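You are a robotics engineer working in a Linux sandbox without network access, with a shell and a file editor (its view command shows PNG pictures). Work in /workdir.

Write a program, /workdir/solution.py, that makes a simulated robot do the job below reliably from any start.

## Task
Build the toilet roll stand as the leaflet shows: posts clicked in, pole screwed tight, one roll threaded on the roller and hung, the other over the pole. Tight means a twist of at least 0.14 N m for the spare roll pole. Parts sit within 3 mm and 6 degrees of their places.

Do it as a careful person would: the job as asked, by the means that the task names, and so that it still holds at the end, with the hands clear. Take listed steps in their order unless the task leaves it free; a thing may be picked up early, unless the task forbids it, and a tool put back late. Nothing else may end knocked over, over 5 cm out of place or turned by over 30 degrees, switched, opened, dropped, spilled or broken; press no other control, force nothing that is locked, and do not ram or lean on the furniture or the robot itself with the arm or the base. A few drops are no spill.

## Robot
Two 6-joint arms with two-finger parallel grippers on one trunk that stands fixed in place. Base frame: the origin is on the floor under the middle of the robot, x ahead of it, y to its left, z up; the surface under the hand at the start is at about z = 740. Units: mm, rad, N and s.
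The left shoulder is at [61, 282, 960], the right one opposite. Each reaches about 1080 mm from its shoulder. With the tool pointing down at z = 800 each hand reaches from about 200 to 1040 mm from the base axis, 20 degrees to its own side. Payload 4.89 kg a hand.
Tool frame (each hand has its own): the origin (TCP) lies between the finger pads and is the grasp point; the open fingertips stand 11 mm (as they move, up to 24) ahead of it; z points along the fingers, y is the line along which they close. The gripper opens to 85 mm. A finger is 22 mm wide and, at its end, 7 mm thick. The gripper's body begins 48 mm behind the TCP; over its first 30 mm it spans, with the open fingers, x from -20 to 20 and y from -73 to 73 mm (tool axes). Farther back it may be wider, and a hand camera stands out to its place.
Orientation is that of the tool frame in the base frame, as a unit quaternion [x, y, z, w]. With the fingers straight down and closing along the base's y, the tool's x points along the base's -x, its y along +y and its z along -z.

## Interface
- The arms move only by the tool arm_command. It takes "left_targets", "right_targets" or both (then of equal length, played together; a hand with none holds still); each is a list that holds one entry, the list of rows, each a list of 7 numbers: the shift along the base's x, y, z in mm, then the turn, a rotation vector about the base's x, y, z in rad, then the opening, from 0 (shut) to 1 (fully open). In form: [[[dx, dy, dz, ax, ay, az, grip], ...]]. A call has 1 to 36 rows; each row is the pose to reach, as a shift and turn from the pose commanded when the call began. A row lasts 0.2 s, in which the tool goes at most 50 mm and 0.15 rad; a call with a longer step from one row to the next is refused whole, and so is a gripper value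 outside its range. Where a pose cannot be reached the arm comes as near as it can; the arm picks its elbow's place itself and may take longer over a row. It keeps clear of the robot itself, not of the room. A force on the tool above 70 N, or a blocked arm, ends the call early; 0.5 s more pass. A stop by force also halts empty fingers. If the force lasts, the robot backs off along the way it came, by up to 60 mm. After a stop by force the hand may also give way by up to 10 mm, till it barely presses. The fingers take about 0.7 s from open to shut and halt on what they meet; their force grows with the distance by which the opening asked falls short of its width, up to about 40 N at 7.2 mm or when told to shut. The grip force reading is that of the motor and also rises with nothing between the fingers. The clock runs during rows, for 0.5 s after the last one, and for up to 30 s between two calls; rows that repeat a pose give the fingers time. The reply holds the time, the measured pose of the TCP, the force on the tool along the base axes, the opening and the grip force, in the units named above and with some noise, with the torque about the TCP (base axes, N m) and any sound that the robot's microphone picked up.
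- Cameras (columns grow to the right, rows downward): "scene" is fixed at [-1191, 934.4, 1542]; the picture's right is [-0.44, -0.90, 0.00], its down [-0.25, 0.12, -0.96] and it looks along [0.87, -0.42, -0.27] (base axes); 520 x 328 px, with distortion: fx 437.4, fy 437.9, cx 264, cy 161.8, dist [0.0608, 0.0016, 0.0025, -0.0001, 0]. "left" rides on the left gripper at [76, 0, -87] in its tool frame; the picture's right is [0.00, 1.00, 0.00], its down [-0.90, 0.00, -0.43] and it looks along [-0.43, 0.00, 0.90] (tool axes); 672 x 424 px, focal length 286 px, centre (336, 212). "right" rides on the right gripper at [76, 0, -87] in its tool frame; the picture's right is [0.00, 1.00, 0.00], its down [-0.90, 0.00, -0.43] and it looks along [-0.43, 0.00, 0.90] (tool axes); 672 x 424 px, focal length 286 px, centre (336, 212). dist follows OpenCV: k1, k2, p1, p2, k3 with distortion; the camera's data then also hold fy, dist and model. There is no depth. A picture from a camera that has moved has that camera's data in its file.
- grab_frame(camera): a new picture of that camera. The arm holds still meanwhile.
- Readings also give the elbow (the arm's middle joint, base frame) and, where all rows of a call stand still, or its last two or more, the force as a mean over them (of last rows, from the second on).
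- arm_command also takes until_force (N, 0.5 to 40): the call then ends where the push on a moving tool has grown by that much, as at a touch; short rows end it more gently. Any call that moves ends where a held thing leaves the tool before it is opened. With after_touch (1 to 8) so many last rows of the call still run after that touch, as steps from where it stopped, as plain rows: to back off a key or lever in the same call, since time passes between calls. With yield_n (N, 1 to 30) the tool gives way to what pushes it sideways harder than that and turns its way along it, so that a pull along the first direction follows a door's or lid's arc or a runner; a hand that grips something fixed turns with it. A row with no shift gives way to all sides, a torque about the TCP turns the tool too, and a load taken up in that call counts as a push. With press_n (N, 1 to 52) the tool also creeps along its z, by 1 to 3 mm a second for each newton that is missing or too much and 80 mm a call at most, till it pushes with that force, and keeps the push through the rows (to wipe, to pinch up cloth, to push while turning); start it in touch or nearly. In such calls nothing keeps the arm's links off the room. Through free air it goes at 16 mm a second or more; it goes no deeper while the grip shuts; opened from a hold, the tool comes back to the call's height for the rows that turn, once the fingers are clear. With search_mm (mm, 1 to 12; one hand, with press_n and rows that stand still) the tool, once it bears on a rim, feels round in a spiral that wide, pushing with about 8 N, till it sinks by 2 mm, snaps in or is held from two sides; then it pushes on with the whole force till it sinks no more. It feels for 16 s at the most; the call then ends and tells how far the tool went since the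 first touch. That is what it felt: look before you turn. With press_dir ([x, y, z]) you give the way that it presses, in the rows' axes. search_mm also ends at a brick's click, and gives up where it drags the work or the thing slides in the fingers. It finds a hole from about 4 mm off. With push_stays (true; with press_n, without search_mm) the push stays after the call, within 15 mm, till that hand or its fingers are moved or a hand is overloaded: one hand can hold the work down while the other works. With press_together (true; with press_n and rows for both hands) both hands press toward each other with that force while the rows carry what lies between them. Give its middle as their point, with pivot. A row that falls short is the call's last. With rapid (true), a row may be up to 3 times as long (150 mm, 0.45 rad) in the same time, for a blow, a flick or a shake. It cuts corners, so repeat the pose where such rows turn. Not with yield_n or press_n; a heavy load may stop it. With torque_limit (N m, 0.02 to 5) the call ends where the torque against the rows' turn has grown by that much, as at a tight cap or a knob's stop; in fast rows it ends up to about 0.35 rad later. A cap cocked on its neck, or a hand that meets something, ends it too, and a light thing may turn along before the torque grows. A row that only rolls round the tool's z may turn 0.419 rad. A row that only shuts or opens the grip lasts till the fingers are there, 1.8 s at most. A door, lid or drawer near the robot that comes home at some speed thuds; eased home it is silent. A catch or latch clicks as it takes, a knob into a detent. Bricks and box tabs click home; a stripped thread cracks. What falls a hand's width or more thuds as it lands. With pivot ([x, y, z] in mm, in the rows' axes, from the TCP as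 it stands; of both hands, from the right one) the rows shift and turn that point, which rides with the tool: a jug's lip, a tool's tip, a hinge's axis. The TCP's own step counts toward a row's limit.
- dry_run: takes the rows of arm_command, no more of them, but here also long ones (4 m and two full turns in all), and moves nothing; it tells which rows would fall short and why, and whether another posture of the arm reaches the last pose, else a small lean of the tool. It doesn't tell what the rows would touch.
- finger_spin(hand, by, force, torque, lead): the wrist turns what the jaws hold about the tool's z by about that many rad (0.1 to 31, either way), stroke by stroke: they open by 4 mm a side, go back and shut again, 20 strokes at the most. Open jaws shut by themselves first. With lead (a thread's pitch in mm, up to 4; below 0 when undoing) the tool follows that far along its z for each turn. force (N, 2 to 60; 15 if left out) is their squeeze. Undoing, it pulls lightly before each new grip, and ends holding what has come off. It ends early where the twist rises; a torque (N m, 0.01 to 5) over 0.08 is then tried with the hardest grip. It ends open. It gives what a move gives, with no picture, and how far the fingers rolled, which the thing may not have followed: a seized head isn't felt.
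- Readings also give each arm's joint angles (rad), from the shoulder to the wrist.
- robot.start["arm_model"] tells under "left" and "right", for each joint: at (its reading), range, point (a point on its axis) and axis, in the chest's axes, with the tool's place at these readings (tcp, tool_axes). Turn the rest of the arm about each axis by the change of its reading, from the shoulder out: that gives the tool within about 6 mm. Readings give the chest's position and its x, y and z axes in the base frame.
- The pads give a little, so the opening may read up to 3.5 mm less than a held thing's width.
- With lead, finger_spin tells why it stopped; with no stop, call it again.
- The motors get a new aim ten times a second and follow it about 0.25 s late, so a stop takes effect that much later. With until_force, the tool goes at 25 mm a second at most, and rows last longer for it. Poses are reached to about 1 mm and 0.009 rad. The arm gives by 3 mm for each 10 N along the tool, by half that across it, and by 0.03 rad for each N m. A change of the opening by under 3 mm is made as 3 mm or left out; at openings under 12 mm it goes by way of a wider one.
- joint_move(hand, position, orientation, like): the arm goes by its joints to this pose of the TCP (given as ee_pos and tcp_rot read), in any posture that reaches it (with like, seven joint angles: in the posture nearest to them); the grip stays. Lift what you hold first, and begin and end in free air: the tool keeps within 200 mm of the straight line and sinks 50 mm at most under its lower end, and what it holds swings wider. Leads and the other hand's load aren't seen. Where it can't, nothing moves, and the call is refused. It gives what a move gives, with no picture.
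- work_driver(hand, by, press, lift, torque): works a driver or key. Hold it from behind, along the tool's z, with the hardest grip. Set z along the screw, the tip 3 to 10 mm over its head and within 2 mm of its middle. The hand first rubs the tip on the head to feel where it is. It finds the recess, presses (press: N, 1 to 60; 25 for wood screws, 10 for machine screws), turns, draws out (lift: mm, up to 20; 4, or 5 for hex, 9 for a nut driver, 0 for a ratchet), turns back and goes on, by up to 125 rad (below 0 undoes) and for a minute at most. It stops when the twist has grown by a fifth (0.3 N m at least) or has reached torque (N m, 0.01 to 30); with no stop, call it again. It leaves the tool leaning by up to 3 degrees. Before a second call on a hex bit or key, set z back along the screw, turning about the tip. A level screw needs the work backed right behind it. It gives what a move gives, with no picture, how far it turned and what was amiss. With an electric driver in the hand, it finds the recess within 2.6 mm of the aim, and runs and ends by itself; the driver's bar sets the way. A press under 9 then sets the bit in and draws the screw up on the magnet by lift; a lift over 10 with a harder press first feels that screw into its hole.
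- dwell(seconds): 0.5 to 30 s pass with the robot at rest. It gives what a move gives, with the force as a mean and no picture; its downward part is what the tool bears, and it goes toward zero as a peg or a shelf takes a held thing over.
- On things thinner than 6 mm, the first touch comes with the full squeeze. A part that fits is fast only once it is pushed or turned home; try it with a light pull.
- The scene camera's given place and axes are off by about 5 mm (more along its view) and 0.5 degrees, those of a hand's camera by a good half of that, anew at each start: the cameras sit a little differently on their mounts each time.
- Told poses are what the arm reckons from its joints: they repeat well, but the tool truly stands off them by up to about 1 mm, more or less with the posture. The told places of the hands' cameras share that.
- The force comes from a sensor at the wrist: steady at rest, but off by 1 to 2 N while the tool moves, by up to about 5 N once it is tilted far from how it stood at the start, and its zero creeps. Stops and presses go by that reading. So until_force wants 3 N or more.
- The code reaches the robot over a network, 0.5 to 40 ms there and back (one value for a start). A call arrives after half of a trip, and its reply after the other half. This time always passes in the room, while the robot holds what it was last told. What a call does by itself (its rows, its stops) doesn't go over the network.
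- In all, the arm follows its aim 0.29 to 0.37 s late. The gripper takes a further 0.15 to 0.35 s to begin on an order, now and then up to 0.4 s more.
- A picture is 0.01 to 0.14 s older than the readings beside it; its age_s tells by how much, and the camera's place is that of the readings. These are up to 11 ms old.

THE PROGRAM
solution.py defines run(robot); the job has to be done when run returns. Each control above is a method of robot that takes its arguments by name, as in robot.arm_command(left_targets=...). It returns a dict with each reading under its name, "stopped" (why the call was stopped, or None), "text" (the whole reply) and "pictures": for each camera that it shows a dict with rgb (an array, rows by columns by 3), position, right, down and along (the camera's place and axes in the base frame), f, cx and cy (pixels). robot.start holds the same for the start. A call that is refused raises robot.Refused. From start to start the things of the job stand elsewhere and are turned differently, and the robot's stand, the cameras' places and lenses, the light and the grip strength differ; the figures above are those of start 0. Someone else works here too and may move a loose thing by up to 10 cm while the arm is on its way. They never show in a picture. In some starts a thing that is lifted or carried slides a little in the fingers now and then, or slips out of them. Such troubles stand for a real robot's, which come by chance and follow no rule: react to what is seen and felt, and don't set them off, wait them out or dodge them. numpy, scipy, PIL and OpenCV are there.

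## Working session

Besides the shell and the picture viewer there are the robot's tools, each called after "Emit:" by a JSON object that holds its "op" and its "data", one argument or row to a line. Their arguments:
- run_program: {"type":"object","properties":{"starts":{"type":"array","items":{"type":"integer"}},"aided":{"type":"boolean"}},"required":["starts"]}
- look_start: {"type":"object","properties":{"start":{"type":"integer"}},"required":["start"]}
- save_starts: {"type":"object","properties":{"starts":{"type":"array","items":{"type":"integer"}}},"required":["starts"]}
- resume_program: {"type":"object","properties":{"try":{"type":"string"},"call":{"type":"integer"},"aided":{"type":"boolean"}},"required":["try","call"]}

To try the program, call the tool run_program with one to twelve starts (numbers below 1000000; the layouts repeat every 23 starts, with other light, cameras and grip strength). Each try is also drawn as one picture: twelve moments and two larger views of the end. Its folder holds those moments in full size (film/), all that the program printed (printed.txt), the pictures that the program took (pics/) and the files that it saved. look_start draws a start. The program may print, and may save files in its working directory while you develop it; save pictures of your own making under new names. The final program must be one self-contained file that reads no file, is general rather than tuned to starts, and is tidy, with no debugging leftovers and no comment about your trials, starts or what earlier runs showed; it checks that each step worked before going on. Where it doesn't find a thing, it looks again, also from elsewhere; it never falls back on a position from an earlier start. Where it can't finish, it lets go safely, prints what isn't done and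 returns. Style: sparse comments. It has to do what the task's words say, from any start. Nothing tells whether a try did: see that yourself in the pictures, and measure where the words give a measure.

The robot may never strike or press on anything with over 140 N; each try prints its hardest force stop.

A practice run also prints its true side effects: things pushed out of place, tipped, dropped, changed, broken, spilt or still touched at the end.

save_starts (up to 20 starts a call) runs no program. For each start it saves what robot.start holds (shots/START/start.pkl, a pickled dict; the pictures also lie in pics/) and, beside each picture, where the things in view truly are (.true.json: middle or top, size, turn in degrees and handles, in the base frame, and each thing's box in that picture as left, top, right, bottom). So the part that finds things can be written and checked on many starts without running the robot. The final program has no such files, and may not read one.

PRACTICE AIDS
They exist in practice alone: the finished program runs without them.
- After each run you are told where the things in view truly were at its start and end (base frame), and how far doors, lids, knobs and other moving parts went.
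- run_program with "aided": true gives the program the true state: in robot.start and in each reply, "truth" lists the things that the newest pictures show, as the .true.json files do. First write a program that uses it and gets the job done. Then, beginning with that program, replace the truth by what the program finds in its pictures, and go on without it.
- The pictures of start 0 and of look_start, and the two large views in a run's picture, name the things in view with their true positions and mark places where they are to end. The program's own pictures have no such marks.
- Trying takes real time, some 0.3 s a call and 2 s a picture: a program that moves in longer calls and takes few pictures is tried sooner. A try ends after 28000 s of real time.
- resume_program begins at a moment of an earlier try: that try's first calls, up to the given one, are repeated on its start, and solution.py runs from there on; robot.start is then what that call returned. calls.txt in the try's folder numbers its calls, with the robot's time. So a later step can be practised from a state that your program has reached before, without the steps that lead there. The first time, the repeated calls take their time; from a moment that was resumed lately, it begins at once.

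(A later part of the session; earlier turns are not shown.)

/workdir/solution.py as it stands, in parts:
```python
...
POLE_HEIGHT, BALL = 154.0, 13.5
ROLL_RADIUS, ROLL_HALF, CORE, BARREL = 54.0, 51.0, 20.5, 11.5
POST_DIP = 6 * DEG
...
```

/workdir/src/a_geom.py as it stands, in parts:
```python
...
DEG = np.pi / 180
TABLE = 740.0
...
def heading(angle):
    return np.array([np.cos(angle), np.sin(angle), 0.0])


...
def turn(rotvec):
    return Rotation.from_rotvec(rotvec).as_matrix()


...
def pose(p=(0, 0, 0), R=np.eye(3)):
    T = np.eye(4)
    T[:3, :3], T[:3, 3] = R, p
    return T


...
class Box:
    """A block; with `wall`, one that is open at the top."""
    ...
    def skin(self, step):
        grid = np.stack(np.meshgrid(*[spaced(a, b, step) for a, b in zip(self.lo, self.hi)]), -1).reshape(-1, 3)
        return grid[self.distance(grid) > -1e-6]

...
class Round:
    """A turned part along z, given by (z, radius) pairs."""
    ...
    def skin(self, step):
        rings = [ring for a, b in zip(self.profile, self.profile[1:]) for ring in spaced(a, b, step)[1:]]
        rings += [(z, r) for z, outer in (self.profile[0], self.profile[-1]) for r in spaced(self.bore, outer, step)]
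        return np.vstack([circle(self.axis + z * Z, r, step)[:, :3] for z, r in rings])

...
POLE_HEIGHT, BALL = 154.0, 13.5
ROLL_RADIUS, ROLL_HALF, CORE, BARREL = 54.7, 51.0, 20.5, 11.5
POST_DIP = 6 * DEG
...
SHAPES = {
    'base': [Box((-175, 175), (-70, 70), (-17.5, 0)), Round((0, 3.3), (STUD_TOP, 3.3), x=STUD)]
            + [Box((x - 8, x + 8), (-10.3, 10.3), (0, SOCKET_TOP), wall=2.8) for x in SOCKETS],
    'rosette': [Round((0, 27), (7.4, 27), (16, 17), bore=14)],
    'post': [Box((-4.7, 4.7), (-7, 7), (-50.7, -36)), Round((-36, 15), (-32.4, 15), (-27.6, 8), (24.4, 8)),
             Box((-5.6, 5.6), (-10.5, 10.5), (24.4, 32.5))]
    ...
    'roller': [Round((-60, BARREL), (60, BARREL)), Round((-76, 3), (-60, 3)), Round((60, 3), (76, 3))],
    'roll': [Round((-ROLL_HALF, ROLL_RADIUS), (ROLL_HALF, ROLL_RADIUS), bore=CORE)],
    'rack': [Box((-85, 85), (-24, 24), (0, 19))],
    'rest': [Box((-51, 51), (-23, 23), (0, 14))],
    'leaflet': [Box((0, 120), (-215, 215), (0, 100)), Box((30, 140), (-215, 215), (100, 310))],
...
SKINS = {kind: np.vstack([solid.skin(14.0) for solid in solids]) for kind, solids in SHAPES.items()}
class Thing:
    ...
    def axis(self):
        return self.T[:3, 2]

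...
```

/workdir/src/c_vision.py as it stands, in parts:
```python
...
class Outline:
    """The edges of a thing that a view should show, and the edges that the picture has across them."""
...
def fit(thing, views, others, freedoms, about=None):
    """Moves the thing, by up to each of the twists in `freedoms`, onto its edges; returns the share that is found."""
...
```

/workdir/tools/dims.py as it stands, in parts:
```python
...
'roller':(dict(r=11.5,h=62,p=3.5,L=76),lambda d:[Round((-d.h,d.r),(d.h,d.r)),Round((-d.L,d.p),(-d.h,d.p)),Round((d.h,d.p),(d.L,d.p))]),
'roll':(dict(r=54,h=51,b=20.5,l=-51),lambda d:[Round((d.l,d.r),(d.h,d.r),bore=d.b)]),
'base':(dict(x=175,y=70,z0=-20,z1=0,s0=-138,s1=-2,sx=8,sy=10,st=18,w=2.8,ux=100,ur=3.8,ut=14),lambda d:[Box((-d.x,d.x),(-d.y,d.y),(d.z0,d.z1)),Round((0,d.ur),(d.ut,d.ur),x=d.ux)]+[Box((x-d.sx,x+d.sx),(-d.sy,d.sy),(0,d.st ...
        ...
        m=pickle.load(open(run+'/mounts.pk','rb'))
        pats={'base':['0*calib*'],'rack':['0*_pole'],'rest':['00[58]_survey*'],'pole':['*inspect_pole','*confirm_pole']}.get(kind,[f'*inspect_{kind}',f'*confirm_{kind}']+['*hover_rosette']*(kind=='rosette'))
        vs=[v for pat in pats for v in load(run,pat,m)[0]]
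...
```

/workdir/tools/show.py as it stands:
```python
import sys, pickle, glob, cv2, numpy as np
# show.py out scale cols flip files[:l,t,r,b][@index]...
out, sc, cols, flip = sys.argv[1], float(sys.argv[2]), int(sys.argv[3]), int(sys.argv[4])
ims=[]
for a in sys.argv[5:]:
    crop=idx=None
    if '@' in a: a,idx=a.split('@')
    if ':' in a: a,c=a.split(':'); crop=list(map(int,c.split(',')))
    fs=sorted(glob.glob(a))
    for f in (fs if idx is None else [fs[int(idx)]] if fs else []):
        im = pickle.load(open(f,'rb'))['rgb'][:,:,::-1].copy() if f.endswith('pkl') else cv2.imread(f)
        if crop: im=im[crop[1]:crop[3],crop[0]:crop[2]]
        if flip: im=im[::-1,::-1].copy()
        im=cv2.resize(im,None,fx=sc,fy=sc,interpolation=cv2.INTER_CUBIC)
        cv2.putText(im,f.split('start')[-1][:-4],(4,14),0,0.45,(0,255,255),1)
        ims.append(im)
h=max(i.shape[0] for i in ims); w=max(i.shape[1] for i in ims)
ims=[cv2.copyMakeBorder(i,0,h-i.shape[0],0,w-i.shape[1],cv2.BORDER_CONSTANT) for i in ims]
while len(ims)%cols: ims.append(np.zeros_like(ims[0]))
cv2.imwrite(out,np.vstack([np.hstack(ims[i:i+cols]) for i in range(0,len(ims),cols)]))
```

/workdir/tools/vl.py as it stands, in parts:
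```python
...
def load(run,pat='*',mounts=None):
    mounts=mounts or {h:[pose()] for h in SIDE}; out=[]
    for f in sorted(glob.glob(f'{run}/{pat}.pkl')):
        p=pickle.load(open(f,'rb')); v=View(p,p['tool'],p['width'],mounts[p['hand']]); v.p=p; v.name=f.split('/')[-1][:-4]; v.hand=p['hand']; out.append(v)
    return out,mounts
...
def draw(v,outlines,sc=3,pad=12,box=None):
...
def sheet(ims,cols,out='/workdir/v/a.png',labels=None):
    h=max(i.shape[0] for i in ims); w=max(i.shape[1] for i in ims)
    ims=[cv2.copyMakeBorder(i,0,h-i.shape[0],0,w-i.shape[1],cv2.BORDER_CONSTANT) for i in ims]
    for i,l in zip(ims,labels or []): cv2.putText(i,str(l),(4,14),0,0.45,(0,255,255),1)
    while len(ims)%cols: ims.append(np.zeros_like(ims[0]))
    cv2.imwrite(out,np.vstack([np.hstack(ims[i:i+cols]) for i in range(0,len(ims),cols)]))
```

View /workdir/v/a.png

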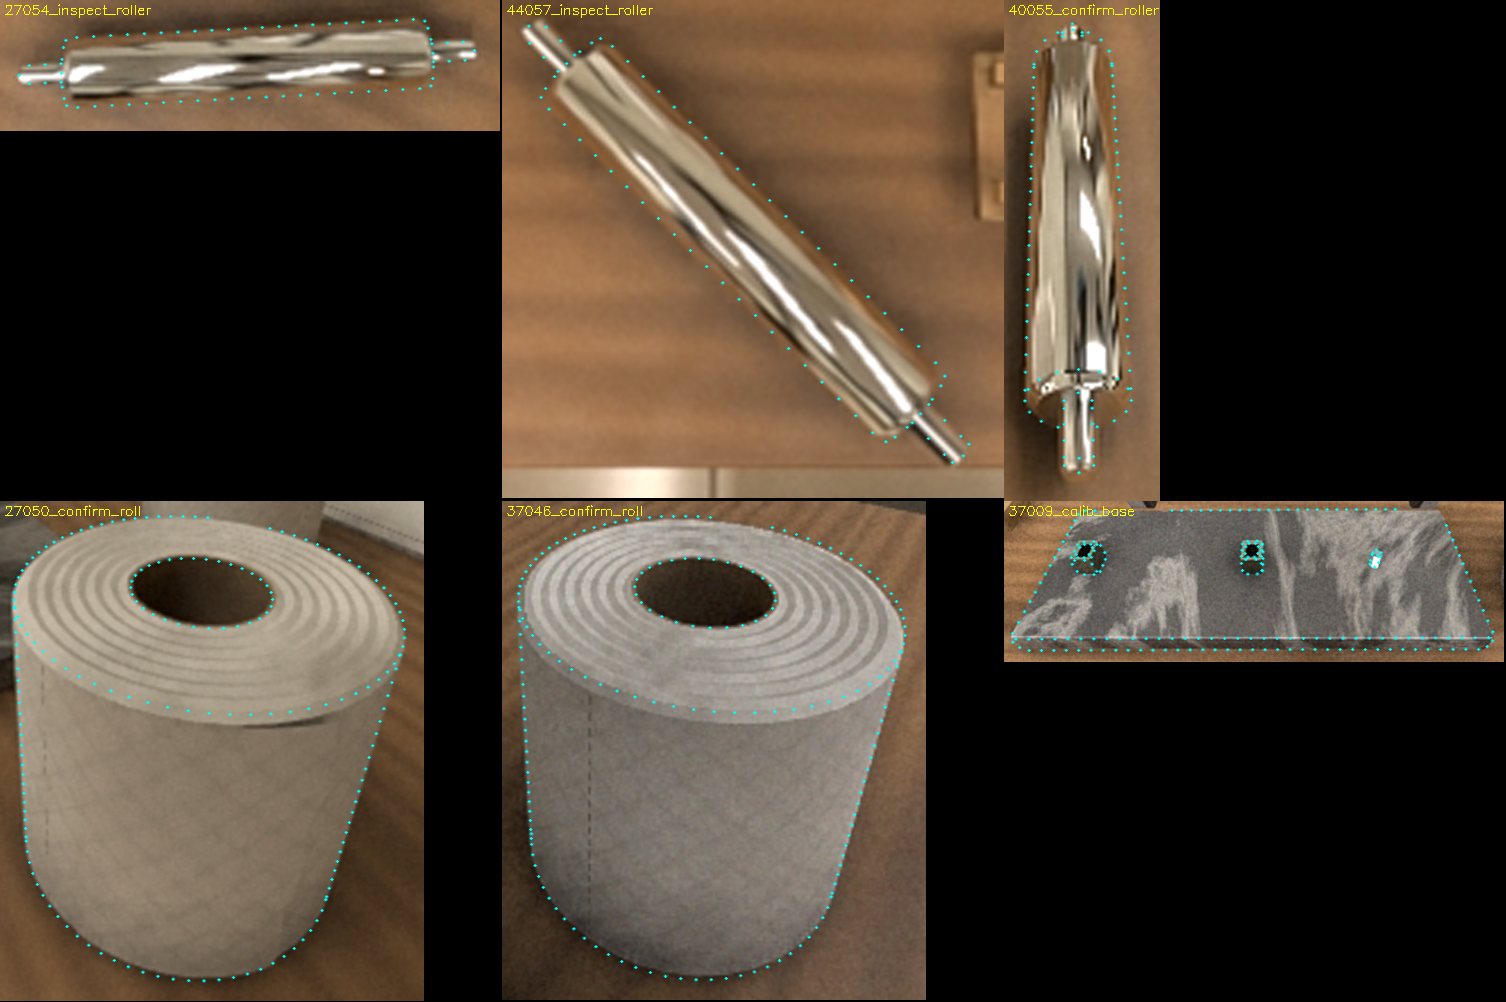

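```bash
cd /workdir && python - <<'E'
s=open('tools/dims.py').read()
s=s.replace("'roll':(dict(r=54,h=51,b=20.5,l=-51),lambda d:[Round((d.l,d.r),(d.h,d.r),bore=d.b)]),","'roll':(dict(r=55,h=51,b=20.5,l=-48,c=48,t=52),lambda d:[Round((-51,d.t),(d.l,d.r),(d.c,d.r),(d.h,d.t),bore=d.b)]),")
s=s.replace("['00[58]_survey*']","['*inspect_roller','*inspect_roll']")
open('tools/dims.py','w').write(s)
E
(OMP_NUM_THREADS=1 python tools/dims.py roll > v/d1.txt 2>&1 & OMP_NUM_THREADS=1 python tools/dims.py rest > v/d2.txt 2>&1; wait); cat v/d1.txt v/d2.txt
python tools/show.py v/a.png 2 3 1 "runs/015_start45/*inspect_roller.pkl:186,0,486,260" "runs/014_start3/*inspect_roller.pkl:186,0,486,260" "runs/015_start45/*confirm_roller.pkl:186,60,486,320" "runs/014_start3/*confirm_roller.pkl:186,60,486,320"
```

```text
roll 31 0.5646101807385271
{'r': 55.15, 'h': 51.45, 'b': 20.49, 'l': -47.59, 'c': 48.81, 't': 54.43} 0.79964332585032
rest 39 0.5947408860214622
{'x': 50.19, 'y': 22.07, 'z': 6.67} 0.7753344190431714
```

View /workdir/v/a.png

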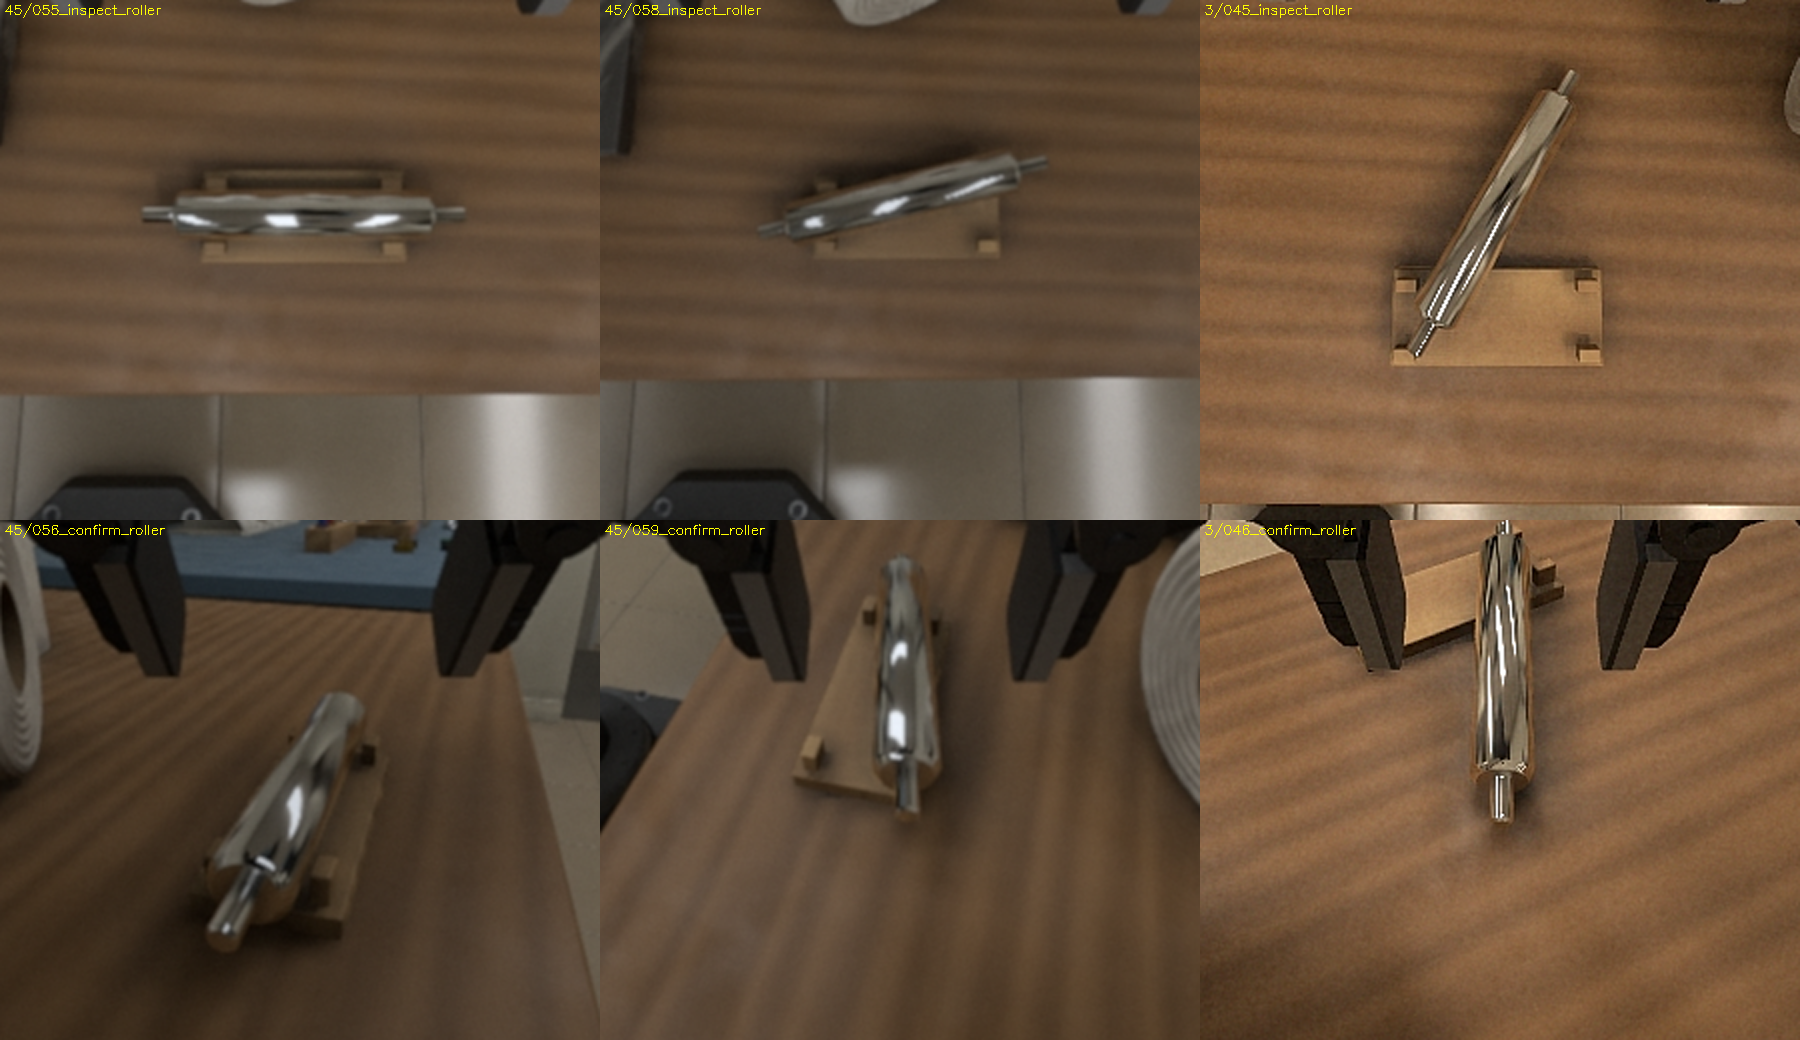

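```bash
cd /workdir
python - <<'E'
s=open('src/a_geom.py').read()
s=s.replace("'roll': [Round((-ROLL_HALF, ROLL_RADIUS), (ROLL_HALF, ROLL_RADIUS), bore=CORE)],","'roll': [Round((-ROLL_HALF, 54.5), (-48, 55), (48, 55), (ROLL_HALF, 54.5), bore=CORE)],")
s=s.replace("ROLL_RADIUS, ROLL_HALF, CORE, BARREL = 54.7","ROLL_RADIUS, ROLL_HALF, CORE, BARREL = 54.0")
s=s.replace("'rest': [Box((-51, 51), (-23, 23), (0, 14))],","'rest': [Box((-50, 50), (-22, 22), (0, 7))]\n            + [Box((40 * a, 49 * a), (14 * b, 20 * b), (7, 18)) for a in (1, -1) for b in (1, -1)],")
open('src/a_geom.py','w').write(s)
E
cat > tools/t7.py <<'E'
exec(open('/workdir/tools/vl.py').read())
run='runs/015_start27'; m=pickle.load(open(run+'/mounts.pk','rb'))
vs=load(run,'00[23678]*',m)[0]
L=[t for v in vs for t in v.p['truth'] if t['name']=='leaflet'][0]; print(L)
yaw=(L['yaw']+90)*DEG; ims=[]
best=[]
for lean in (10,15,20,25,28,32):
  for H in (265/np.cos(lean*DEG),):
    SHAPES['leaflet']=[Box((0,.5),(-210,210),(0,H))]; SKINS['leaflet']=SHAPES['leaflet'][0].skin(14)
    t=Thing('leaflet',pose(np.r_[L['centre'][:2],TABLE]-96.5*heading(yaw),turn(yaw*Z)@turn(lean*DEG*Y)))
    q=fit(t,vs,[],np.eye(6)[[0,1,5,4,2]]*[[15],[5],[.02],[.05],[4]]); print(lean,q,t.at,np.degrees(np.arccos(t.axis[2]))); best.append((q,t))
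t=max(best,key=lambda b:b[0])[1]
sheet([draw(v,[Outline(t,v,[],2)],1,box=(0,0,672,424)) for v in vs[:4]],2)
E
python tools/t7.py
```

```text
{'name': 'leaflet', 'centre': [1161.0, -98.0, 873.0], 'size': [420.0, 193.0, 265.0], 'yaw': -87.0, 'tilt': 0, 'foot_top_z': [740.0, 1005.0]}
10 0.4630448396158777 [1072.17 -102.6   736.73] 11.048569338538387
15 0.505722631647426 [1072.41 -102.13  736.57] 17.288170715996774
20 0.5152348711441941 [1070.42 -101.93  738.79] 22.04221323886473
25 0.6435033514154247 [1067.82 -102.05  741.37] 26.588294730345552
28 0.6972938950268727 [1066.35 -102.21  742.81] 28.14387703032582
32 0.7018998222368276 [1064.94 -102.5   744.12] 29.48558079959454
```

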